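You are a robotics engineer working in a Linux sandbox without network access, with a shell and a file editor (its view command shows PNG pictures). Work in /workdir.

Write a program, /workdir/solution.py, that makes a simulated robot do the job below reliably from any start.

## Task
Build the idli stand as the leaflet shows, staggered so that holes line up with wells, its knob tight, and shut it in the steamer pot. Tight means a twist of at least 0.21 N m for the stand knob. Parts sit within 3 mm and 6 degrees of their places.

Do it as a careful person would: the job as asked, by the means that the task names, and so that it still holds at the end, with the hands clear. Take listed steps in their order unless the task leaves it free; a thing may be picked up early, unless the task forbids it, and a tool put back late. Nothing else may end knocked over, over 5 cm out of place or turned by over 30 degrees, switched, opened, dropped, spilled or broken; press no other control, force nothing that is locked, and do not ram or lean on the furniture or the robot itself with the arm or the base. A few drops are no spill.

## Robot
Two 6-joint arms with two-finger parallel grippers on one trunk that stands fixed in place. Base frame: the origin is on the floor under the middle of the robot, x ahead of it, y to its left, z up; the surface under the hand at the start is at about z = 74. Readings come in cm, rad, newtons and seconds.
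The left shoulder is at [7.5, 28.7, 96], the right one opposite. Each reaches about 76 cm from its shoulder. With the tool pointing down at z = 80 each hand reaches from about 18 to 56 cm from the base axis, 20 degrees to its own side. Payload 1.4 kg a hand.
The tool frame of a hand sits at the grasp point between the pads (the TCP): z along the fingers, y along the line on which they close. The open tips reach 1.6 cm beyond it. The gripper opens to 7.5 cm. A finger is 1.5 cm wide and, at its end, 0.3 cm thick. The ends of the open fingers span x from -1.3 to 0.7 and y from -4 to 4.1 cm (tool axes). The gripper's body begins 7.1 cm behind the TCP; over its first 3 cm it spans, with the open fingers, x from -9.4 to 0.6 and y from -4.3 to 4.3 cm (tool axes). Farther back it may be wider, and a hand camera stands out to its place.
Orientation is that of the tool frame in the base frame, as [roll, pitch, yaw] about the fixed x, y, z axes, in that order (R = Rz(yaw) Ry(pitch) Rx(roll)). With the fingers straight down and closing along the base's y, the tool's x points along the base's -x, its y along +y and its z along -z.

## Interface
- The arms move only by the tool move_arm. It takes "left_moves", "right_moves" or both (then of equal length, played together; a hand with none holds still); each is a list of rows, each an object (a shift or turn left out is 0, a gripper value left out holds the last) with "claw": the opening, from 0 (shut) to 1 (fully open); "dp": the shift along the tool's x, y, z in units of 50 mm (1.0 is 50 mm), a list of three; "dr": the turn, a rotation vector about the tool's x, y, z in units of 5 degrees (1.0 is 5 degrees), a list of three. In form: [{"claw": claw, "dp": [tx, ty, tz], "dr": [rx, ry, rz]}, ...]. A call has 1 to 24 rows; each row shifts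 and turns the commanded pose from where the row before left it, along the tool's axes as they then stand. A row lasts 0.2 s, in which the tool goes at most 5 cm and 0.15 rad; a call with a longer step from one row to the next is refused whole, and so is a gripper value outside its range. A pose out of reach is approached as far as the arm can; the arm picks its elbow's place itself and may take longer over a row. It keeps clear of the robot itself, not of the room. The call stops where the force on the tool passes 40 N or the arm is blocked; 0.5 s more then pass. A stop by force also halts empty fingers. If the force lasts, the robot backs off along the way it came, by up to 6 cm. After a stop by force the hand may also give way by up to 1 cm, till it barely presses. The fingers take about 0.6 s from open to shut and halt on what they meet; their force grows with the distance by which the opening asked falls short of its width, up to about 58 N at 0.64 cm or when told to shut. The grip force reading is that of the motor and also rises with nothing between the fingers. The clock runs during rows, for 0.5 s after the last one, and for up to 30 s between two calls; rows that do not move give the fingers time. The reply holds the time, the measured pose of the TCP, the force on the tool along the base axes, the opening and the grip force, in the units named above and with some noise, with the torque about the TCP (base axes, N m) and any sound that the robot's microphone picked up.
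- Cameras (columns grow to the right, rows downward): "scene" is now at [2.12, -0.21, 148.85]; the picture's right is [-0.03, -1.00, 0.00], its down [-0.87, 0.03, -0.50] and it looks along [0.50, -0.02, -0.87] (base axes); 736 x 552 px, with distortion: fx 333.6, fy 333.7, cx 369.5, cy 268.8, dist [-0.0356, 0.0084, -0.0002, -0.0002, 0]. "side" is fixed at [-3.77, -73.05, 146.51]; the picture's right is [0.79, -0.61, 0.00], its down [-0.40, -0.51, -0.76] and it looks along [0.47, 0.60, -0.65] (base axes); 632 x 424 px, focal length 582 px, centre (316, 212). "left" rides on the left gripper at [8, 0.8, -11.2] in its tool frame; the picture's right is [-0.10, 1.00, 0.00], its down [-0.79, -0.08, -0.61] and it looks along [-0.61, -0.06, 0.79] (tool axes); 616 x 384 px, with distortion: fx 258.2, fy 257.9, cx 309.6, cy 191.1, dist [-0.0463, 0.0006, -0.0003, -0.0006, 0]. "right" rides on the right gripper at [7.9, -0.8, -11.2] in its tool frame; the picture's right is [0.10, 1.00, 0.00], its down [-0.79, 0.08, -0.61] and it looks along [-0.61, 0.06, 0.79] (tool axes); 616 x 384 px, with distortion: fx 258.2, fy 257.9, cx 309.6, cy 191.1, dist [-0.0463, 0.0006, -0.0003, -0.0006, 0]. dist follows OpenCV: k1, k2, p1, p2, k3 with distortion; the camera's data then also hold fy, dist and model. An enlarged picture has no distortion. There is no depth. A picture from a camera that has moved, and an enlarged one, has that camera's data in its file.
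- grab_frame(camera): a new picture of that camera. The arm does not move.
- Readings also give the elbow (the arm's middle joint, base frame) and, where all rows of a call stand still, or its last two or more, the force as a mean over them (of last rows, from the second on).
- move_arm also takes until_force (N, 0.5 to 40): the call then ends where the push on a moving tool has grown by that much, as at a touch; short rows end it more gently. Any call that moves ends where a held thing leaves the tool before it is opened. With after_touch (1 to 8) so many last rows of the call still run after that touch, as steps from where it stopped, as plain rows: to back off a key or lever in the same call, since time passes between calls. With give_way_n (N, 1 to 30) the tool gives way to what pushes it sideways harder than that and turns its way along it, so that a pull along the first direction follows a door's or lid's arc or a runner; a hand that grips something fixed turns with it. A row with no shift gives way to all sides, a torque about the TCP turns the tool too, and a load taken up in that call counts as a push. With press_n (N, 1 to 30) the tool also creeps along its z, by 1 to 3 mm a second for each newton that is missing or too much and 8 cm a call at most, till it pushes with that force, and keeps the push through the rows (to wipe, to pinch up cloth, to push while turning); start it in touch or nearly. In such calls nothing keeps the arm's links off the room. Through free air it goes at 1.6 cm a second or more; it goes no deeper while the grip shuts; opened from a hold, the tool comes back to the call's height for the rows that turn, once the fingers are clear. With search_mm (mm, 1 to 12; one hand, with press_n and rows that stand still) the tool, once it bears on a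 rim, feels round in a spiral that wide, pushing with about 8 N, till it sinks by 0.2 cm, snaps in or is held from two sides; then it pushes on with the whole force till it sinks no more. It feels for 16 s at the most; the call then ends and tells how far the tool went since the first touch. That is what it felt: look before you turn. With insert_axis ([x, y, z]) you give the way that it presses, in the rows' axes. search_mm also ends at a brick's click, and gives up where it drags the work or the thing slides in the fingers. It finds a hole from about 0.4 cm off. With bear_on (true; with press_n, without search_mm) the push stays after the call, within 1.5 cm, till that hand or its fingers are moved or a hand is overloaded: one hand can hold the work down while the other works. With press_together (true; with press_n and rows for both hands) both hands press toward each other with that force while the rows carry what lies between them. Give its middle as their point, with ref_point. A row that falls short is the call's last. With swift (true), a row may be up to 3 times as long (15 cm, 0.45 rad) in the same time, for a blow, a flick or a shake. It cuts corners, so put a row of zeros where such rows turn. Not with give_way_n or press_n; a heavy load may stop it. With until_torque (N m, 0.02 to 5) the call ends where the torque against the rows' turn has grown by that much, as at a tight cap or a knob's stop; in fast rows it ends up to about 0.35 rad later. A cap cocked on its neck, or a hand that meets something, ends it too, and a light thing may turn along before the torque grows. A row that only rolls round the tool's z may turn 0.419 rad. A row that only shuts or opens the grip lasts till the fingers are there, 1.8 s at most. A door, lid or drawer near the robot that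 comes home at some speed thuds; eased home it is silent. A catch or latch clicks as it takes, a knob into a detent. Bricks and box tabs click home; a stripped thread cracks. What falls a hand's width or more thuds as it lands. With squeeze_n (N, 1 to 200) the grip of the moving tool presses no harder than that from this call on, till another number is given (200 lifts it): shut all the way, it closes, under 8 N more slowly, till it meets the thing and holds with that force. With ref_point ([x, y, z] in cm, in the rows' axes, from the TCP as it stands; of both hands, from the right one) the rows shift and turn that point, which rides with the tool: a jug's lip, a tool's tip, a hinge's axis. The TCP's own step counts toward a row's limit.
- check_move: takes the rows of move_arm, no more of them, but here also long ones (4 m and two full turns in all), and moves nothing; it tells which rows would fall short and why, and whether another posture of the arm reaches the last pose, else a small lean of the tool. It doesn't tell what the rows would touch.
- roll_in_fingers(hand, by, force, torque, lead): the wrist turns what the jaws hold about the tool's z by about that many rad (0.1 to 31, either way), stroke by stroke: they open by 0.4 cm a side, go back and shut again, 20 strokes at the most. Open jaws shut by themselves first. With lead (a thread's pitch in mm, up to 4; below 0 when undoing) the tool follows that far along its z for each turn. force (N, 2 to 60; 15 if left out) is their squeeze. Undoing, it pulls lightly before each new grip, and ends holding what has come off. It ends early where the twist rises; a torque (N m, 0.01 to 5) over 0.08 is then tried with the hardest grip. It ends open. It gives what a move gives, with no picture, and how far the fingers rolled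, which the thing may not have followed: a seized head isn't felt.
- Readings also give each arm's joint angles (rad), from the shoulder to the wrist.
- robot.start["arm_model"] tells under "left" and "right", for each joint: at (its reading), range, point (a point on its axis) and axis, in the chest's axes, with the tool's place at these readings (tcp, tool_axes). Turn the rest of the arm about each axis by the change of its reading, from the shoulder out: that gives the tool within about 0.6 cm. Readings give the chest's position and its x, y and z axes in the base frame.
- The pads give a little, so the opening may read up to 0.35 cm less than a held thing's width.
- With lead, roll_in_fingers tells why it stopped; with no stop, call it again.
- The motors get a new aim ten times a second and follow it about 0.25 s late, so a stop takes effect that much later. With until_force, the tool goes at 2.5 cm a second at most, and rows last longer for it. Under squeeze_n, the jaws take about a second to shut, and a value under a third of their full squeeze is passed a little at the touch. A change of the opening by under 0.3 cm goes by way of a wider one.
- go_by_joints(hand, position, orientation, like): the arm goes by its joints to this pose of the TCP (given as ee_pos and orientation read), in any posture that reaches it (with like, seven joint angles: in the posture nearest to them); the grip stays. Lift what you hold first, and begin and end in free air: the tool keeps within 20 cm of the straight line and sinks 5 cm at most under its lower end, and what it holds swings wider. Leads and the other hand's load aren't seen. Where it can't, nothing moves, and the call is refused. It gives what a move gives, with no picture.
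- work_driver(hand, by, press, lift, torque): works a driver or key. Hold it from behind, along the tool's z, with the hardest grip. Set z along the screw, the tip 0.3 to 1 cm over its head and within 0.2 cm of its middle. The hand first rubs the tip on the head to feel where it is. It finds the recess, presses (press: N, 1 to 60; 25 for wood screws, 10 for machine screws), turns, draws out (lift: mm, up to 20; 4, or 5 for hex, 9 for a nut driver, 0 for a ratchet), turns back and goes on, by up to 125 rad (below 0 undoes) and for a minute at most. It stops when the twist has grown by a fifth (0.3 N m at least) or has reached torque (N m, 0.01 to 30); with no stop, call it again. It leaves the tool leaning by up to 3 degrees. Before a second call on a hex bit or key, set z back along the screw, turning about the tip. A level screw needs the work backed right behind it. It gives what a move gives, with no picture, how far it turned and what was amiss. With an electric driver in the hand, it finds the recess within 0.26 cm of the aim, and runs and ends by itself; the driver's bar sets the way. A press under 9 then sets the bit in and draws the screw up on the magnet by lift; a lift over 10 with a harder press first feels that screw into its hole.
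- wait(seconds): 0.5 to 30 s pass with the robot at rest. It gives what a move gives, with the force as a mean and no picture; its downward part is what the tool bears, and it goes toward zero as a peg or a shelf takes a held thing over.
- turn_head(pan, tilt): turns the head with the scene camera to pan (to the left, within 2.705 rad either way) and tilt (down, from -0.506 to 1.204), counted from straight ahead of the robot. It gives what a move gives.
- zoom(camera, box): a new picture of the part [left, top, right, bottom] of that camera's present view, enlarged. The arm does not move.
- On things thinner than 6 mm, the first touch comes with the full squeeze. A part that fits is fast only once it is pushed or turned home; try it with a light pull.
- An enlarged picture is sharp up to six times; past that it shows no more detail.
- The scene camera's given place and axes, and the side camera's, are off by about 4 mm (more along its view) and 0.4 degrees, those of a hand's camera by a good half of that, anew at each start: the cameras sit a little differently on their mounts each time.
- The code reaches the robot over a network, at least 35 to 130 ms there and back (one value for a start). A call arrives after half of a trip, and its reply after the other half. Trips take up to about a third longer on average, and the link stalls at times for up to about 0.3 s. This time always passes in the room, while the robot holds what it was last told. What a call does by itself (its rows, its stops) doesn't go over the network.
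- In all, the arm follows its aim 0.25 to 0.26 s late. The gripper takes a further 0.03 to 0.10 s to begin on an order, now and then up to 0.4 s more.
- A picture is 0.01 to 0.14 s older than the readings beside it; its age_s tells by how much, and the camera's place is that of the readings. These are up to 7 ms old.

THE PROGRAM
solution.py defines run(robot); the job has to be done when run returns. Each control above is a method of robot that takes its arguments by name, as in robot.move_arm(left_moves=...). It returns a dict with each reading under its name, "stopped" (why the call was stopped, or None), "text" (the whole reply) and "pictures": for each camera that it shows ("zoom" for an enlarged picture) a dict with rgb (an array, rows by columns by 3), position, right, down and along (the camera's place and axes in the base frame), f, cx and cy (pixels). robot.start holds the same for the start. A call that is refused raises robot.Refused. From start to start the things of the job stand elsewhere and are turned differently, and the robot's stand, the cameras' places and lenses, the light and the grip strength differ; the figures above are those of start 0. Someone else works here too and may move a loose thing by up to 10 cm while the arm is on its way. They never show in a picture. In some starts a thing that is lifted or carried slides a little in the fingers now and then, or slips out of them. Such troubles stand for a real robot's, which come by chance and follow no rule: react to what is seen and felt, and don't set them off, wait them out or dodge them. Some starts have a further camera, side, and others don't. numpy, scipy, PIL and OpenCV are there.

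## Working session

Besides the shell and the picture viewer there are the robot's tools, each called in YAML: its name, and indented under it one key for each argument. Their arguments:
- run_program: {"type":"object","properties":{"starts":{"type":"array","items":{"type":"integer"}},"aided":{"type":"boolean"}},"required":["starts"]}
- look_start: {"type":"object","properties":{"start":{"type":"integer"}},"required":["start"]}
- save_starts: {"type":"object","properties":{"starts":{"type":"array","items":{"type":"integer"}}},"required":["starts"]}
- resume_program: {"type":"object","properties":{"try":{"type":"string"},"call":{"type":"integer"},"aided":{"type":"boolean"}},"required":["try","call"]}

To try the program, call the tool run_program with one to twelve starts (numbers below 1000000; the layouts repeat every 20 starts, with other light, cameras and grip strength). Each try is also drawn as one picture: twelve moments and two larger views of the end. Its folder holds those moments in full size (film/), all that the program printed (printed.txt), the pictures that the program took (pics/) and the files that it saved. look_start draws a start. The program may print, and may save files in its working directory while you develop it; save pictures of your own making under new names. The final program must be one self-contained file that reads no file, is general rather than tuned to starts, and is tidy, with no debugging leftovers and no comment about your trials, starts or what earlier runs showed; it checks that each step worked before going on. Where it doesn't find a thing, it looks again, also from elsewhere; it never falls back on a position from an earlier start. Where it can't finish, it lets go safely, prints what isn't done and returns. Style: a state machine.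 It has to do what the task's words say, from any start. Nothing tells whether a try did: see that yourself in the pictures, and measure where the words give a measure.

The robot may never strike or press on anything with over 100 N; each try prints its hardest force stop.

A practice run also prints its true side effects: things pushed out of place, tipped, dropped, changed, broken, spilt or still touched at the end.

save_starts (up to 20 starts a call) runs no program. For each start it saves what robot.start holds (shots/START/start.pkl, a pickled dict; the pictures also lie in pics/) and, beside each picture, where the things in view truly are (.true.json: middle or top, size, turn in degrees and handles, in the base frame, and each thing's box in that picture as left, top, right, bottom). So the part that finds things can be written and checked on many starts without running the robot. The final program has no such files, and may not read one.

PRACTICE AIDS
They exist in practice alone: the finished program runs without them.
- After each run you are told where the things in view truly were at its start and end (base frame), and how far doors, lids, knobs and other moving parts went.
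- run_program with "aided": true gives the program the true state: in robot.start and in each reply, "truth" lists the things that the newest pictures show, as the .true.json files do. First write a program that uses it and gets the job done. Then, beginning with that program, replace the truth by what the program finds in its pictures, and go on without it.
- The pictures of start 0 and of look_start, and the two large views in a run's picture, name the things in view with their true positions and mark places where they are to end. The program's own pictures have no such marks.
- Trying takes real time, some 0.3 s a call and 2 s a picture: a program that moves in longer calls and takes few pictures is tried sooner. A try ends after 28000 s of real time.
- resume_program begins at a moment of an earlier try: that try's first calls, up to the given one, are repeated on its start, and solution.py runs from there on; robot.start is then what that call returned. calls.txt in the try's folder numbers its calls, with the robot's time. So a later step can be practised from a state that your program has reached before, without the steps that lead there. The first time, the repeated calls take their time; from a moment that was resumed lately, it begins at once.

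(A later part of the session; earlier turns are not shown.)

```bash
cd /workdir; cat tools/spy.py v/lim.py v/exp_inject.py tools/build.sh; cat runs/024_start113/log.txt | cut -c1-220
```

```text
# ======================= dev logging
import builtins, pickle
np.set_printoptions(precision=2, suppress=True, linewidth=220)
_log = open('log.txt', 'w'); _T0 = time.time(); FITS = []; STATES = {}
LIMIT = globals().get('LIMIT', 1500)
def log(*a): builtins.print(*a, file=_log, flush=True)
class Halt(BaseException): pass
class Spy:
    def __init__(s, robot, n=0):
        s.r = robot; s.start = robot.start; s.Refused = robot.Refused; s.n = n; s.t = robot.start['time']; s.truth = robot.start.get('truth') or []; s.pic = 0
    def __getattr__(s, name):
        def call(**kw):
            s.n += 1
            try: r = getattr(s.r, name)(**kw)
            except s.Refused as e: log('  REFUSED', s.n, name, e); raise
            s.t = r.get('time') or s.t
            if r.get('pictures'): s.pic = s.n
            if r.get('pictures') and 'truth' in r: s.truth = r['truth']
            extra = [l for l in r['text'].split('\n') if l and not l.startswith(('left_', 'right_', 'left joints', 'right joints', 'chest', 'head', 'time', 'stops so far'))]
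            if name not in ('zoom', 'grab_frame') and (r.get('stopped') or extra) and 'every row is in reach' not in r['text']: log('  !', s.n, name, r.get('stopped'), extra)
            if s.t > LIMIT: raise Halt
            return r
        return call
TN = {'lying spacer': 'spacer sleeve', 'spacer': 'spacer sleeve', 'plate': 'idli plate', 'knob': 'stand knob', 'lid': 'steamer lid', 'pot': 'steamer pot', 'stand': 'idli stand', 'built stand': 'stand knob'}
def err(kind, pose):
    T = [t for t in SPY.truth if t['name'] == TN.get(kind.name)]
    if not T: return ''
    f = lambda t: np.r_[t['centre'][:2], t['foot_top_z'][1] - (HUB_HEIGHT if kind is PLATE else kind.body[-1][1])]
    t = min(T, key=lambda t: np.linalg.norm(f(t) - pose.p))
    return 'ERR %s%s tilt %s' % (pose.p - f(t), ' yaw %.0f' % (wrap(pose.yaw - (t['yaw'] + 30) * DEG, PLATE_PERIOD) / DEG) if kind is PLATE else '', t.get('tilt'))
def ps(pose): return '%s yaw %.0f lean %.1f' % (pose.p, pose.yaw / DEG, pose.lean / DEG)
def st(arm, pose=None): return stance(arm, pose or arm.goal) * [1, 1 / DEG, 1, 1 / DEG, 1 / DEG]
def wrapm(cls, name, before=None, after=None):
    f = getattr(cls, name)
    def g(*a, **k):
        if before: before(*a, **k)
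        r = f(*a, **k)
        if after: after(r, *a, **k)
        return r
    g.__name__ = name; setattr(cls, name, g)
VERBOSE = [False]
def keep(tag, view, guess, sigma, reach, r):
    FITS.append(dict(tag=tag, call=getattr(view, 'call', 0), vp=view.pose.p, vR=view.pose.R, gp=guess.p, gR=guess.R, sigma=sigma, reach=reach, p=r[0].p, R=r[0].R, share=r[1]))
    if VERBOSE[0]: log('      fit', tag, 'pic', getattr(view, 'call', 0), 'moved', r[0].p - guess.p, 'lean %.1f yaw %.0f' % (r[0].lean / DEG, r[0].yaw / DEG), 'share %.2f' % r[1])
wrapm(View, '__init__', after=lambda r, v, *a: setattr(v, 'call', SPY.pic))
ONAME = {id(ROD): 'ROD', id(ROD_IN_HUB): 'ROD_IN_HUB', id(THREADED_SPACER): 'THREADED_SPACER', id(BARE_SEAT): 'BARE_SEAT'}
for _k in 'SPACER LYING_SPACER PLATE KNOB LID POT STAND'.split():
    ONAME.setdefault(id(globals()[_k].outline), _k + '.outline'); ONAME.setdefault(id(globals()[_k].handle), _k + '.handle')
    if globals()[_k] in NEAR_RIM: ONAME[id(NEAR_RIM[globals()[_k]])] = 'NEAR_RIM[%s]' % _k
wrapm(Outline, 'fit', after=lambda r, o, *a: keep(ONAME.get(id(o), '?'), *a, r))
def save_state(job):
    pp = lambda p: p and (p.p, p.R)
    STATES[SPY.n] = dict(level=pp(job.head.level), lens=pp(job.head.lens.pose), back=job.back, stagger=pp(job.stagger),
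        flags={k: v for k, v in vars(job).items() if isinstance(v, (bool, int, float, np.bool_)) and k != 'back'}, taken=job.taken and (job.taken.kind.name, pp(job.taken.pose)), delivery=job.delivery and job.delivery.__name__,
        arms=[dict(error=a.error, aim=pp(a.aim), goal=pp(a.goal), trim=a.trim, weight=a.weight, parked=a.parked, reading=pp(a.reading), opening=a.opening, load=a.load and (a.load.kind.name, pp(a.load.pose))) for a in job.arms])
def enter(name):
    def f(job, *a):
        VERBOSE[0] = name not in ('look', 'begin', 'search')
        log('== %s call %d t %.0f real %.0f cpu %.0f' % (name, SPY.n, SPY.t, time.time() - _T0, time.process_time()), *a)
        if name == 'pick': log('   ', job.plan[0].kind.name, job.plan[0].p, job.plan[1].side, st(job.plan[1], job.plan[2]), '->', job.delivery.__name__)
    return f
for _n in 'begin calibrate look search pick thread restagger draw_near put_in_pot cover set_aside reach_knob screw tighten recover give_up finish'.split(): wrapm(Job, _n, before=enter(_n))
def scene_start(sc, *a):
    if JOB[0] and not JOB[0].uncalibrated: save_state(JOB[0]); log('    state at call', SPY.n)
def scene_log(r, sc, *a):
    log('    scene tiers', sc.tiers, 'top_spacer', sc.top_spacer, 'covered', sc.covered, 'plates', len(sc.plates), 'spacers', len(sc.spacers), 'knob', bool(sc.knob))
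    seen = []
    for t in [t for t in (sc.stand, sc.top_plate, sc.top_knob, sc.pot, sc.lid, sc.knob) if t] + sc.spacers + sc.plates:
        key = (t.kind.name, *np.round(t.p * 2))
        if not any(k[0] == key[0] and np.abs(np.subtract(k[1:], key[1:])).max() <= 1 for k in LAST) or t is sc.top_plate: log('      ', t.kind.name, ps(t.pose))
        seen.append(key)
    LAST[:] = seen
LAST = []; JOB = [None]
wrapm(Scene, '__init__', before=scene_start); wrapm(Scene, 'gather', after=scene_log)
wrapm(Job, 'sight', after=lambda r, j, arm, t: log('    sight', t.kind.name, r.p, 'off', r.p - t.p, err(t.kind, r)))
wrapm(Job, 'track', after=lambda r, j, arm, v: log('    track', r, ps(arm.load_pose), err(arm.load.kind, arm.load_pose)))
wrapm(Job, 'find_rod', after=lambda r, j, arm: log('    rod', r, 'off', r - j.scene.stand.p - ROD_TOP * UP, st(arm), err(STAND, Pose(r - ROD_TOP * UP))))
wrapm(Job, 'slip_on', after=lambda r, j, arm, at: log('    slip_on', r, arm.load_pose.p - at.p))
wrapm(Arm, 'take_readings', after=lambda r, a, reply: setattr(a, 'force', np.array(reply[a.side + '_force'])))
wrapm(Arm, 'bear', after=lambda r, a, w: log('    bear %.1f' % w, SPY.n, lagtxt(a)))
wrapm(Arm, 'release', after=lambda r, a, w: log('    release', SPY.n, 'opening %.2f' % a.opening, lagtxt(a)))
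lagtxt = lambda a: '%s lag %s F %s T %s' % (a.pose.p, a.lag / [1, 1, 1, DEG, DEG, DEG], a.force, a.torque)
wrapm(Arm, 'settle', after=lambda r, a, *k: log('    settle', SPY.n, lagtxt(a), 'trim', a.trim[:3]))
wrapm(Arm, 'slide', after=lambda r, a, *k, **kw: log('    slide', SPY.n, lagtxt(a)))
wrapm(Arm, 'turn_about', after=lambda r, a, p, ang, *k, **kw: log('    turn %.0f' % (ang / DEG), SPY.n, lagtxt(a)))
wrapm(Arm, 'grip', after=lambda r, a, *k, **kw: log('    grip', SPY.n, 'opening %.2f' % a.opening, lagtxt(a)))
wrapm(Arm, 'calibrate', after=lambda r, a, s: log('    cal', a.side, r, a.error / np.r_[[DEG] * 6, [1] * 6, [DEG] * 7] if len(s) > 5 else ''))
def resume(job, s):
    P = lambda t: t and Pose(*t); K = {k.name: k for k in (LYING_SPACER, SPACER, PLATE, KNOB, LID, STAND, BUILT_STAND)}
    job.head.level, job.head.lens.pose, job.back, job.stagger = P(s['level']), P(s['lens']), s['back'], P(s['stagger'])
    vars(job).update(s['flags']); job.uncalibrated = []; job.delivery = s['delivery'] and getattr(job, s['delivery']); job.taken = s['taken'] and Thing(K[s['taken'][0]], P(s['taken'][1]))
    for a, d in zip(job.arms, s['arms']):
        vars(a).update(d); a.aim, a.goal, a.reading = P(d['aim']), P(d['goal']), P(d['reading']); a.load = d['load'] and Thing(K[d['load'][0]], P(d['load'][1]))
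    Job.begin = lambda self: self.look
    job.scene = type('Before', (), dict(overviews=[]))
def made(r, job, robot):
    JOB[0] = job
    if 'RESUME' in globals(): resume(job, RESUME)
wrapm(Job, '__init__', after=made)
_run = run
def run(robot):
    global SPY
    SPY = Spy(robot, globals().get('CALL', 0))
    if 'RESUME' in globals(): SPY.start = START
    try: _run(SPY)
    except Halt: builtins.print('dev halt')
    except Exception:
        import traceback; log(traceback.format_exc()); builtins.print('CRASH', traceback.format_exc()[-400:])
    finally:
        log('END call %d t %.0f real %.0f cpu %.0f' % (SPY.n, SPY.t, time.time() - _T0, time.process_time()))
        s0 = dict(SPY.start, pictures={k: dict(p, rgb=np.zeros_like(p['rgb'])) for k, p in SPY.start['pictures'].items()})
        import zlib
        open('dev.pkl', 'wb').write(zlib.compress(pickle.dumps(dict(fits=FITS, states=STATES, start=s0))))
wrapm(Scene, 'find_fallen', after=lambda r, sc: log('    fallen?', [(t.kind.name, ps(t.pose)) for t in sc.plates + [sc.lid] if t and t.pose.lean > 5 * DEG]) if any(t and t.pose.lean > 5 * DEG for t in sc.plates + [sc.lid]) else None)
LIMIT=1100

# practice experiment: let a part go on its way now and then, and make way with the stand once
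LEFT = [2]; RNG = []
def rng(job):
    if not RNG: RNG.append(np.random.default_rng(int(abs(job.arms[0].error[3]) * 1e7)))
    return RNG[0]
_carry = Job.carry
def carry(self, arm, goal):
    kind = arm.load.kind
    if self.delivery != self.set_aside and LEFT[0] and rng(self).random() < {PLATE: .22, SPACER: .06, KNOB: .15, LID: .6}.get(kind, 0):
        over = goal.best(arm, arm.load)[1]
        self.withdraw(arm)
        path = over and self.route(arm, arm.tip_for(over), None)
        if path:
            LEFT[0] -= 1
            k = max(min(int(rng(self).uniform(0.0, 1.2) * len(path)), len(path)), 2)
            arm.follow(path[:k - 1])
            log('    DROP', kind.name, 'row', k, 'of', len(path), arm.load_pose.p)
            arm.load, arm.weight = None, 0.0
            arm.follow([path[k - 1]] * 4, kind.opening)
            raise Trouble('dropped on purpose')
    return _carry(self, arm, goal)
Job.carry = carry
_decide = Job.decide; MOVED = []
def decide(self):
    sc = self.scene
    if not self.carrier and not MOVED and sc.stand and sc.top_spacer and rng(self).random() < 0.1:
        MOVED.append(1); log('    CLEAR STAND tiers', sc.tiers)
        if self.prepare(*self.clearing(sc.stand)): return self.pick
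    return _decide(self)
Job.decide = decide
#!/bin/bash
cd /workdir; cat src/*.py "$@" > solution.py; python3 -m py_compile solution.py && rm -rf __pycache__
== begin call 0 t 0 real 0 cpu 1
    scene tiers 0 top_spacer False covered False plates 4 spacers 3 knob True
       stand [47.8  -9.22 73.8 ] yaw 0 lean 0.6
       pot [ 54.23 -31.9   73.7 ] yaw 0 lean 0.5
       lid [ 35.88 -45.03  73.68] yaw 0 lean 0.5
       knob [ 26.36 -17.46  74.2 ] yaw 0 lean 0.0
       spacer [ 60.3  -10.63  74.2 ] yaw 0 lean 0.1
       spacer [ 37.77 -10.    74.2 ] yaw -0 lean 0.0
       spacer [33.27 -4.44 74.2 ] yaw -0 lean 0.0
       plate [36.43 14.06 75.16] yaw -38 lean 0.2
       plate [54.51 13.13 75.08] yaw -53 lean 0.4
       plate [37.34 32.1  75.22] yaw 57 lean 0.3
       plate [55.72 38.   75.05] yaw 11 lean 3.4
    scene tiers 0 top_spacer False covered False plates 4 spacers 3 knob True
== calibrate call 42 t 9 real 128 cpu 9
    cal left [0.03] 
    cal left [1.13 0.79] 
    cal left [1.79 0.83 0.52] 
    cal left [2.23 0.73 0.51 1.51] 
    cal left [2.76 0.66 0.47 1.31 0.95] 
    cal left [2.78 0.76 0.58 1.33 1.73 0.99] [-0.16 -0.06  0.2  -1.02  0.16 -1.41  0.01  0.04 -0.15  0.27 -0.01 -0.14  0.04 -0.39 -0.    0.17  0.08  0.22  0.12]
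    cal left [3.08 0.6  0.48 0.94 1.24 1.38 1.96] [-0.23 -0.1   0.07 -0.9   0.13 -1.5   0.05  0.16 -0.09  0.36 -0.1  -0.06 -0.03 -0.31  0.02  0.12  0.09  0.23  0.17]
    cal left [3.08 0.6  0.48 0.94 1.24 1.38 1.96] [-0.23 -0.1   0.07 -0.9   0.13 -1.5   0.05  0.16 -0.09  0.36 -0.1  -0.06 -0.03 -0.31  0.02  0.12  0.09  0.23  0.17]
== calibrate call 58 t 48 real 181 cpu 10
    cal right [0.06] 
    cal right [0.28 0.26] 
    cal right [0.57 1.01 1.18] 
    cal right [0.91 0.87 1.21 1.73] 
    cal right [0.82 1.12 1.42 2.01 0.56] 
    cal right [0.93 1.23 1.35 1.89 0.77 1.52] [-0.71 -0.49  0.09  1.21 -0.85  3.41  0.81 -0.08 -0.12  0.17  0.12 -0.19  0.08 -0.08 -0.01  0.22  0.45  0.42 -0.16]
    cal right [1.15 1.99 1.26 2.05 0.69 1.45 2.94] [-0.7  -0.37  0.11  1.24 -0.82  3.41  0.74 -0.1  -0.14  0.17  0.08 -0.21  0.1  -0.1  -0.    0.24  0.32  0.38 -0.1 ]
    cal right [1.15 1.99 1.26 2.05 0.69 1.45 2.94] [-0.7  -0.37  0.11  1.24 -0.82  3.41  0.74 -0.1  -0.14  0.17  0.08 -0.21  0.1  -0.1  -0.    0.24  0.32  0.38 -0.1 ]
== look call 75 t 79 real 235 cpu 11
    state at call 75
    scene tiers 0 top_spacer False covered False plates 4 spacers 3 knob True
== pick call 94 t 79 real 278 cpu 15
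    lid [ 36.39 -44.97  73.84] right [ 33.83 -26.28  79.84   0.06  39.85] -> set_aside
    settle 95 [ 36.36 -45.12  82.93] lag [-0.04  0.12 -0.09 -0.02 -0.02  0.22] F [1.4 0.3 1.7] T [-0.02  0.09  0.02] trim [0. 0. 0.]
      fit LID.handle pic 96 moved [-0.17 -0.38 -0.04] lean 0.4 yaw -0 share 0.81
    sight lid [ 36.22 -45.35  73.8 ] off [-0.17 -0.38 -0.04] 
    slide 97 [ 36.27 -45.44  80.81] lag [-0.07  0.09 -0.02  0.04  0.13 -0.31] F [-1.3  0.4  1.4] T [0.04 0.07 0.  ]
    slide 98 [ 36.2  -45.37  79.77] lag [-0.01  0.03  0.02  0.12 -0.21  0.12] F [-0.2  0.   1.5] T [0.03 0.03 0.02]
    settle 98 [ 36.2  -45.37  79.77] lag [-0.01  0.03  0.02  0.12 -0.21  0.12] F [-0.2  0.   1.5] T [0.03 0.03 0.02] trim [-0.03  0.07 -0.03]
    grip 99 opening 3.07 [ 36.17 -45.36  79.76] lag [ 0.02  0.01  0.04  0.02 -0.11  0.12] F [ 1.3 -0.4  0.4] T [ 0.06  0.11 -0.02]
    bear 2.2 100 [ 36.24 -45.36  79.84] lag [-0.05  0.02 -0.04  0.05  0.13 -0.14] F [ 1.5 -0.6 -2.9] T [0.03 0.03 0.03]
== look call 100 t 92 real 294 cpu 15
    slide 101 [ 36.28 -45.34  83.01] lag [-0.09 -0.   -0.15  0.2   0.33  0.24] F [-0.4 -0.9 -3.5] T [-0.04 -0.08  0.02]
    state at call 102
    scene tiers 0 top_spacer False covered False plates 4 spacers 4 knob True
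       lying spacer [ 40.45 -43.72  74.97] yaw 44 lean 0.0
== set_aside call 119 t 96 real 340 cpu 18
    settle 121 [ 50.11 -55.95  83.09] lag [-0.14  0.02 -0.14  0.09  0.17  0.01] F [ 0.4 -1.6 -0.8] T [-0.02  0.05  0.02] trim [-0.18  0.3  -0.3 ]
    slide 122 [ 49.88 -55.99  80.64] lag [ 0.1   0.06  0.02 -0.06  0.27 -0.02] F [-1.8  0.9  0. ] T [ 0.03  0.15 -0.05]
    settle 122 [ 49.88 -55.99  80.64] lag [ 0.1   0.06  0.02 -0.06  0.27 -0.02] F [-1.8  0.9  0. ] T [ 0.03  0.15 -0.05] trim [-0.18  0.3  -0.3 ]
    slide 123 [ 49.97 -55.89  79.87] lag [ 0.   -0.04 -0.01  0.06  0.21 -0.03] F [ 0.1 -0.6  1. ] T [0.06 0.1  0.04]
    bear 0.0 124 [ 49.81 -55.98  79.75] lag [ 0.17  0.05  0.11 -0.17 -0.06  0.07] F [-1.4  1.1 -0.1] T [0.   0.03 0.01]
    release 125 opening 4.66 [ 49.83 -55.81  79.75] lag [ 0.14 -0.11  0.11 -0.04 -0.19  0.05] F [-1.5  0.3 -0.1] T [ 0.01 -0.04  0.03]
    slide 126 [ 49.79 -55.81  82.53] lag [ 0.19 -0.11  0.42 -0.59 -0.31 -0.26] F [-1.8  2.  -1.9] T [-0.03 -0.15 -0.02]
== look call 126 t 110 real 359 cpu 18
    state at call 127
    scene tiers 0 top_spacer False covered False plates 4 spacers 4 knob True
       lid [ 50.04 -55.62  73.84] yaw 0 lean 0.4
== pick call 143 t 113 real 418 cpu 23
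    lying spacer [ 40.44 -43.69  74.96] right [ 37.04 -21.77  74.36  65.18  39.96] -> set_aside
< truncated lines 215-354 >
...0.23  0.32 -0.36 -0.36  0.05] F [-9.8  8.  -3.5] T [-0.07 -0.04  0.05]
== look call 300 t 340 real 951 cpu 52
    state at call 302
    scene tiers 2 top_spacer False covered False plates 2 spacers 2 knob True
       plate [48.07 -9.32 80.88] yaw -7 lean 0.2
== pick call 317 t 348 real 988 cpu 55
    spacer [ 35.33 -48.76  74.2 ] right [ 34.75 -32.59  75.3   -0.    40.  ] -> thread
    settle 318 [ 35.44 -48.87  78.57] lag [-0.17  0.15 -0.27 -0.03 -0.04  0.02] F [-0.1 -1.4  2.3] T [0.06 0.03 0.07] trim [0. 0. 0.]
      fit SPACER.handle pic 319 moved [-0.15 -0.51 -0.23] lean 0.3 yaw -0 share 0.88
    sight spacer [ 35.18 -49.27  73.97] off [-0.15 -0.51 -0.23] 
    slide 320 [ 35.2  -49.16  76.12] lag [-0.07 -0.06 -0.05 -0.   -0.14  0.21] F [0.4 0.  1.6] T [0.06 0.08 0.03]
    slide 321 [ 35.13 -49.2   75.11] lag [-0.   -0.02 -0.05  0.06 -0.08 -0.27] F [1.  0.7 3.9] T [ 0.1   0.08 -0.06]
    settle 321 [ 35.13 -49.2   75.11] lag [-0.   -0.02 -0.05  0.06 -0.08 -0.27] F [1.  0.7 3.9] T [ 0.1   0.08 -0.06] trim [-0.08  0.02 -0.12]
    grip 322 opening 1.52 [ 35.13 -49.23  75.01] lag [-0.01  0.    0.05  0.06 -0.07 -0.38] F [-0.4 -0.6  0.9] T [ 0.01  0.01 -0.02]
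    bear 0.2 322 [ 35.13 -49.23  75.01] lag [-0.01  0.    0.05  0.06 -0.07 -0.38] F [-0.4 -0.6  0.9] T [ 0.01  0.01 -0.02]
== thread call 322 t 364 real 999 cpu 55
    slide 323 [ 35.28 -49.23  78.1 ] lag [-0.15  0.   -0.03 -0.04  0.18  0.01] F [ 0.2 -0.8 -2.4] T [-0.04 -0.04  0.01]
    settle 325 [48.04 -9.55 93.67] lag [-0.04  0.21 -0.12 -0.08 -0.09  0.36] F [-7.3 -3.1 -2.9] T [ 0.   -0.09 -0.05] trim [0. 0. 0.]
      fit ROD pic 326 moved [ 0.05 -0.18 -0.26] lean 0.2 yaw -0 share 0.81
      fit SPACER.handle pic 327 moved [ 0.19  0.08 -0.02] lean 0.3 yaw 58 share 0.71
      fit SPACER.handle pic 327 moved [ 0.16  0.05 -0.  ] lean 1.6 yaw 58 share 0.77
    track True [48.19 -9.28 92.59] yaw 58 lean 0.3 
    rod [48.03 -9.49 90.06] off [-0.02 -0.17 -0.24] [46.82 26.19 93.55 -0.   39.87] 
    slide 328 [47.92 -9.54 92.55] lag [-0.17 -0.09 -0.21  0.03  0.16 -0.3 ] F [0.2 0.8 0.8] T [-0.02  0.   -0.02]
    slide 329 [47.73 -9.49 91.75] lag [ 0.01 -0.13 -0.06  0.1   0.07 -0.07] F [ 2.8 -0.4  1.2] T [-0.06  0.03  0.1 ]
    slide 330 [47.82 -9.68 90.39] lag [-0.08  0.05 -0.05 -0.12  0.08  0.07] F [-0.1  0.3  0.4] T [-0.04  0.03  0.  ]
    slide 331 [47.81 -9.7  89.7 ] lag [-0.07  0.08 -0.06  0.04 -0.09  0.11] F [-1.6 -0.1  1.2] T [-0.06  0.07 -0.04]
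    slip_on True [ 0.07 -0.08 -1.44]
    slide 332 [47.87 -9.54 83.13] lag [-0.12 -0.08  0.01  0.05  0.07  0.07] F [-0.6  0.   1.2] T [-0.01  0.1  -0.01]
    bear 0.0 332 [47.87 -9.54 83.13] lag [-0.12 -0.08  0.01  0.05  0.07  0.07] F [-0.6  0.   1.2] T [-0.01  0.1  -0.01]
    release 333 opening 3.09 [47.87 -9.59 83.14] lag [-0.12 -0.03 -0.    0.04  0.07  0.07] F [ 1.9  0.1 -1. ] T [-0.02  0.    0.  ]
    slide 334 [47.62 -9.7  93.38] lag [ 0.12  0.08  0.17  0.04 -0.1   0.05] F [-1.2 -0.4 -3.6] T [ 0.03 -0.11  0.01]
== look call 334 t 383 real 1032 cpu 55
    state at call 335
    scene tiers 2 top_spacer True covered False plates 2 spacers 1 knob True
       plate [48.07 -9.32 80.88] yaw -7 lean 0.2
== pick call 349 t 387 real 1063 cpu 57
    plate [55.01 13.18 75.4 ] left [ 51.76 -18.92  75.8  -15.02  39.99] -> thread
    settle 351 [54.96 13.26 78.79] lag [-0.01 -0.05  0.01 -0.1  -0.14  0.02] F [ 0.5 -0.3  1.2] T [-0.01  0.01  0.02] trim [-0.05  0.26 -0.21]
      fit PLATE.outline pic 352 moved [-0.23  0.05  0.02] lean 1.4 yaw -52 share 0.57
    sight plate [54.78 13.23 75.42] off [-0.23  0.05  0.02] 
    slide 353 [54.62 13.19 76.85] lag [ 0.07  0.09 -0.04 -0.04 -0.05  0.14] F [3.3 0.3 2.4] T [ 0.03  0.09 -0.03]
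    slide 354 [54.6  13.45 75.77] lag [ 0.11 -0.18  0.05  0.07 -0.05 -0.3 ] F [0.9 0.1 1.4] T [-0.01  0.07 -0.01]
    settle 356 [54.78 13.25 75.75] lag [-0.07  0.02  0.07  0.06  0.24 -0.16] F [ 1.8 -0.2 -0.5] T [ 0.02 -0.03 -0.03] trim [ 0.12  0.2  -0.13]
    grip 357 opening 1.67 [54.8  13.26 75.77] lag [-0.09  0.01  0.05  0.16  0.37 -0.16] F [ 0.1 -0.3 -0.4] T [-0.02 -0.08  0.  ]
    bear 1.3 358 [54.86 13.24 75.84] lag [-0.15  0.03 -0.02  0.16  0.37  0.01] F [-4.7  0.8 -0.2] T [-0.03 -0.05  0.05]
== thread call 358 t 410 real 1085 cpu 58
    slide 359 [54.84 13.31 78.97] lag [-0.13 -0.04  0.03 -0.05  0.45 -0.12] F [ 3.2 -0.7 -2.3] T [ 0.02 -0.01 -0.02]
    settle 361 [48.19 -9.38 93.86] lag [-0.09  0.08 -0.01  0.11  0.01  0.02] F [-2.8  2.8 -1.1] T [-0.02 -0.04 -0.02] trim [ 0.29  0.04 -0.26]
      fit NEAR_RIM[PLATE] pic 362 moved [ 0.24 -0.06 -0.  ] lean 0.2 yaw -7 share 0.80
      fit PLATE.outline pic 362 moved [ 0.1   0.01 -0.31] lean 1.4 yaw -68 share 0.68
      fit PLATE.outline pic 362 moved [ 0.05  0.02 -0.26] lean 1.9 yaw -68 share 0.69
    track True [48.26 -9.39 93.2 ] yaw -68 lean 1.4 
    rod [48.06 -9.31 90.3 ] off [ 0.  0. -0.] [ 57.59 -43.02  93.85  -5.69  38.98] 
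    slide 363 [48.02 -9.4  92.05] lag [-0.08  0.15  0.11 -0.21 -0.11  0.39] F [10.1 -8.4  1.4] T [0.06 0.16 0.02]
    slide 364 [48.19 -9.25 91.67] lag [-0.25  0.   -0.15  0.12  0.39 -0.11] F [ 5.5 -4.3  0.9] T [ 0.07  0.09 -0.02]
    slide 365 [47.97 -9.57 90.59] lag [-0.03  0.32 -0.43  0.47  0.23  0.19] F [ 3.1 -1.2  1.4] T [ 0.06  0.04 -0.08]
    slip_on False [ 0.03 -0.33 -0.37]
    slide 366 [47.95 -9.19 93.62] lag [-0.01 -0.06  0.23 -0.28  0.06  0.12] F [-8.8  8.1 -5.1] T [-0.07 -0.07 -0.12]
      fit NEAR_RIM[PLATE] pic 367 moved [ 0.25 -0.05 -0.  ] lean 0.2 yaw -7 share 0.86
      fit PLATE.outline pic 367 moved [0.17 0.03 0.36] lean 0.3 yaw -67 share 0.73
      fit PLATE.outline pic 367 moved [0.16 0.03 0.37] lean 0.3 yaw -67 share 0.73
    track True [48.2  -9.18 93.32] yaw -67 lean 0.3 
    rod [48.06 -9.31 90.3 ] off [ 0.  0. -0.] [ 57.45 -43.1   93.85  -4.68  40.5 ] 
    slide 368 [47.59 -9.09 91.86] lag [-0.02  0.03 -0.05  0.07 -0.15  0.08] F [ 4.2 -4.4  0. ] T [0.07 0.04 0.04]
    slide 369 [47.61 -9.14 91.19] lag [-0.04  0.08 -0.04  0.04  0.23 -0.23] F [ 8.3 -6.9  0.1] T [ 0.07  0.07 -0.08]
    slide 370 [47.97 -9.31 90.4 ] lag [-0.39  0.25 -0.6   0.87  0.93 -0.01] F [ 2.6 -3.2  1.3] T [0.1  0.02 0.07]
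    slip_on False [ 0.4  -0.25 -0.2 ]
    slide 371 [47.53 -9.15 93.72] lag [ 0.05  0.09  0.14  0.02 -0.02  0.14] F [-7.2  8.  -5.7] T [-0.05 -0.07 -0.07]
      fit NEAR_RIM[PLATE] pic 372 moved [ 0.24 -0.05 -0.  ] lean 0.2 yaw -7 share 0.83
      fit PLATE.outline pic 372 moved [-0.    0.13 -0.24] lean 0.2 yaw -67 share 0.72
      fit PLATE.outline pic 372 moved [ 0.    0.13 -0.24] lean 0.3 yaw -67 share 0.72
    track True [47.77 -9.01 93.18] yaw -67 lean 0.2 
    rod [48.06 -9.31 90.3 ] off [ 0.  0. -0.] [ 57.05 -43.21  93.85  -4.77  40.55] 
    slide 373 [48.23 -9.61 92.4 ] lag [-0.26 -0.03 -0.36  0.24  0.26 -0.12] F [-1.9  2.1  0.9] T [ 0.17  0.04 -0.03]
    slide 374 [48.03 -9.74 91.59] lag [-0.06  0.1  -0.2   0.26  0.33  0.07] F [ 8.8 -7.   1.2] T [ 0.05  0.15 -0.04]
    slide 375 [48.04 -9.55 90.19] lag [-0.07 -0.08 -0.15 -0.08 -0.06 -0.08] F [ 7.3 -6.8  1.4] T [0.11 0.06 0.03]
    slide 376 [47.94 -9.64 89.32] lag [ 0.04 -0.    0.02 -0.19 -0.11 -0.  ] F [ 3.2 -2.5  0.9] T [ 0.1   0.1  -0.03]
    slip_on True [-0.04  0.   -1.52]
    slide 377 [47.96 -9.6  84.82] lag [ 0.01 -0.04  0.02 -0.28 -0.18 -0.12] F [ 0.  -0.4 -0.2] T [0.06 0.05 0.03]
    bear 0.0 378 [47.85 -9.63 84.77] lag [ 0.12 -0.    0.08 -0.16 -0.31  0.15] F [-6.6  6.1  0. ] T [-0.09 -0.05 -0.06]
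    release 379 opening 3.29 [48.03 -9.56 84.8 ] lag [-0.06 -0.08  0.05 -0.23  0.03 -0.17] F [ 1.9 -1.4 -0.2] T [ 0.02  0.01 -0.04]
    slide 380 [47.86 -9.56 93.35] lag [ 0.11 -0.08  0.51 -0.38 -0.5   0.03] F [ 4.4 -4.4  0.2] T [-0.03  0.03 -0.08]
== look call 380 t 440 real 1140 cpu 58
    state at call 382
    scene tiers 3 top_spacer False covered False plates 1 spacers 1 knob True
       plate [48.17 -9.42 84.18] yaw 53 lean 0.2
       knob [37.81 -9.9  74.2 ] yaw 0 lean 0.0
       lying spacer [ 27.81 -17.55  74.96] yaw 60 lean 0.0
== pick call 394 t 446 real 1169 cpu 61
    lying spacer [ 27.81 -17.55  74.96] right [24.98 29.52 74.36 30.31 32.99] -> set_aside
    settle 396 [ 27.83 -17.77  77.56] lag [-0.11  0.08 -0.2  -0.09  0.27 -0.42] F [-0.8 -1.2  0.9] T [-0.03  0.03 -0.01] trim [0. 0. 0.]
      fit LYING_SPACER.handle pic 397 moved [-0.96 -0.57 -0.13] lean 0.0 yaw 61 share 0.44
    sight lying spacer [ 26.85 -18.12  74.83] off [-0.96 -0.57 -0.13] 
    slide 398 [ 26.7  -18.32  75.33] lag [ 0.07  0.06 -0.1  -0.06 -0.5  -0.09] F [-0.9  1.1  1.7] T [-0.02  0.11 -0.06]
    slide 399 [ 26.74 -18.27  74.25] lag [ 0.03  0.01 -0.01 -0.08 -0.26 -0.08] F [-0.7  0.8  1.6] T [-0.01  0.11 -0.04]
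    settle 399 [ 26.74 -18.27  74.25] lag [ 0.03  0.01 -0.01 -0.08 -0.26 -0.08] F [-0.7  0.8  1.6] T [-0.01  0.11 -0.04] trim [ 0.    0.07 -0.11]
    grip 400 opening 3.28 [ 26.76 -18.28  74.22] lag [ 0.    0.02  0.01  0.01 -0.09  0.16] F [-0.4 -0.6  2.5] T [-0.04  0.1  -0.01]
== recover call 400 t 466 real 1185 cpu 61 the fingers have not closed on the lying spacer
    bear 0.0 400 [ 26.76 -18.28  74.22] lag [ 0.    0.02  0.01  0.01 -0.09  0.16] F [-0.4 -0.6  2.5] T [-0.04  0.1  -0.01]
    release 401 opening 4.75 [ 26.77 -18.27  74.24] lag [-0.01  0.01 -0.01  0.02 -0.05 -0.21] F [ 0.2 -0.5 -0.5] T [0.02 0.05 0.01]
    slide 402 [ 26.83 -18.27  77.24] lag [-0.07  0.01 -0.01  0.05  0.16  0.17] F [ 1.1  0.9 -2.9] T [ 0.02 -0.07  0.03]
== look call 402 t 468 real 1188 cpu 61
    state at call 404
    scene tiers 3 top_spacer False covered False plates 1 spacers 0 knob True
       plate [48.17 -9.42 84.18] yaw 53 lean 0.2
== search call 422 t 476 real 1231 cpu 65
    scene tiers 3 top_spacer False covered False plates 1 spacers 0 knob True
       plate [48.17 -9.42 84.18] yaw 53 lean 0.2
    scene tiers 3 top_spacer False covered False plates 1 spacers 0 knob True
       plate [48.17 -9.42 84.18] yaw 53 lean 0.2
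    scene tiers 3 top_spacer False covered False plates 1 spacers 0 knob True
       plate [48.17 -9.42 84.18] yaw 53 lean 0.2
    scene tiers 3 top_spacer False covered False plates 1 spacers 0 knob True
       plate [48.17 -9.42 84.18] yaw 53 lean 0.2
    scene tiers 3 top_spacer False covered False plates 1 spacers 0 knob True
       plate [48.17 -9.42 84.18] yaw 53 lean 0.2
    scene tiers 3 top_spacer False covered False plates 1 spacers 0 knob True
       plate [48.17 -9.42 84.18] yaw 53 lean 0.2
    scene tiers 3 top_spacer False covered False plates 1 spacers 0 knob True
       plate [48.17 -9.42 84.18] yaw 53 lean 0.2
    scene tiers 3 top_spacer False covered False plates 1 spacers 0 knob True
       plate [48.17 -9.42 84.18] yaw 53 lean 0.2
    scene tiers 3 top_spacer False covered False plates 1 spacers 0 knob True
       plate [48.17 -9.42 84.18] yaw 53 lean 0.2
    scene tiers 3 top_spacer False covered False plates 1 spacers 0 knob True
       plate [48.17 -9.42 84.18] yaw 53 lean 0.2
    scene tiers 3 top_spacer False covered False plates 1 spacers 0 knob True
       plate [48.17 -9.42 84.18] yaw 53 lean 0.2
    scene tiers 3 top_spacer False covered False plates 1 spacers 0 knob True
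       plate [48.17 -9.42 84.18] yaw 53 lean 0.2
== recover call 561 t 594 real 1473 cpu 81 the next part can't be found or reached
== look call 561 t 594 real 1473 cpu 81
    state at call 561
    scene tiers 3 top_spacer False covered False plates 1 spacers 0 knob True
       plate [48.17 -9.42 84.18] yaw 53 lean 0.2
== search call 580 t 594 real 1513 cpu 86
    scene tiers 3 top_spacer False covered False plates 1 spacers 0 knob True
       plate [48.17 -9.42 84.18] yaw 53 lean 0.2
    scene tiers 3 top_spacer False covered False plates 1 spacers 0 knob True
       plate [48.17 -9.42 84.18] yaw 53 lean 0.2
    scene tiers 3 top_spacer False covered False plates 1 spacers 0 knob True
       plate [48.17 -9.42 84.18] yaw 53 lean 0.2
    scene tiers 3 top_spacer False covered False plates 1 spacers 0 knob True
       plate [48.17 -9.42 84.18] yaw 53 lean 0.2
    scene tiers 3 top_spacer False covered False plates 1 spacers 0 knob True
       plate [48.17 -9.42 84.18] yaw 53 lean 0.2
    scene tiers 3 top_spacer False covered False plates 1 spacers 0 knob True
       plate [48.17 -9.42 84.18] yaw 53 lean 0.2
    scene tiers 3 top_spacer False covered False plates 1 spacers 0 knob True
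       plate [48.17 -9.42 84.18] yaw 53 lean 0.2
    scene tiers 3 top_spacer False covered False plates 1 spacers 0 knob True
       plate [48.17 -9.42 84.18] yaw 53 lean 0.2
    scene tiers 3 top_spacer False covered False plates 1 spacers 0 knob True
       plate [48.17 -9.42 84.18] yaw 53 lean 0.2
    scene tiers 3 top_spacer False covered False plates 1 spacers 0 knob True
       plate [48.17 -9.42 84.18] yaw 53 lean 0.2
    scene tiers 3 top_spacer False covered False plates 1 spacers 0 knob True
       plate [48.17 -9.42 84.18] yaw 53 lean 0.2
    scene tiers 3 top_spacer False covered False plates 1 spacers 0 knob True
       plate [48.17 -9.42 84.18] yaw 53 lean 0.2
== recover call 721 t 725 real 1834 cpu 106 the next part can't be found or reached
== look call 721 t 725 real 1834 cpu 106
    state at call 721
    scene tiers 3 top_spacer False covered False plates 1 spacers 0 knob True
       plate [48.17 -9.42 84.18] yaw 53 lean 0.2
== search call 740 t 725 real 1886 cpu 110
    scene tiers 3 top_spacer False covered False plates 1 spacers 0 knob True
       plate [48.17 -9.42 84.18] yaw 53 lean 0.2
    scene tiers 3 top_spacer False covered False plates 1 spacers 0 knob True
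       plate [48.17 -9.42 84.18] yaw 53 lean 0.2
    scene tiers 3 top_spacer False covered False plates 1 spacers 0 knob True
       plate [48.17 -9.42 84.18] yaw 53 lean 0.2
    scene tiers 3 top_spacer False covered False plates 1 spacers 0 knob True
       plate [48.17 -9.42 84.18] yaw 53 lean 0.2
    scene tiers 3 top_spacer False covered False plates 1 spacers 0 knob True
       plate [48.17 -9.42 84.18] yaw 53 lean 0.2
    scene tiers 3 top_spacer False covered False plates 1 spacers 0 knob True
       plate [48.17 -9.42 84.18] yaw 53 lean 0.2
    scene tiers 3 top_spacer False covered False plates 1 spacers 0 knob True
       plate [48.17 -9.42 84.18] yaw 53 lean 0.2
    scene tiers 3 top_spacer False covered False plates 1 spacers 0 knob True
       plate [48.17 -9.42 84.18] yaw 53 lean 0.2
    scene tiers 3 top_spacer False covered False plates 1 spacers 0 knob True
       plate [48.17 -9.42 84.18] yaw 53 lean 0.2
    scene tiers 3 top_spacer False covered False plates 1 spacers 0 knob True
       plate [48.17 -9.42 84.18] yaw 53 lean 0.2
    scene tiers 3 top_spacer False covered False plates 1 spacers 0 knob True
       plate [48.17 -9.42 84.18] yaw 53 lean 0.2
    scene tiers 3 top_spacer False covered False plates 1 spacers 0 knob True
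       plate [48.17 -9.42 84.18] yaw 53 lean 0.2
== recover call 887 t 852 real 2201 cpu 130 the next part can't be found or reached
== give_up call 887 t 852 real 2201 cpu 130
END call 887 t 852 real 2201 cpu 130
```

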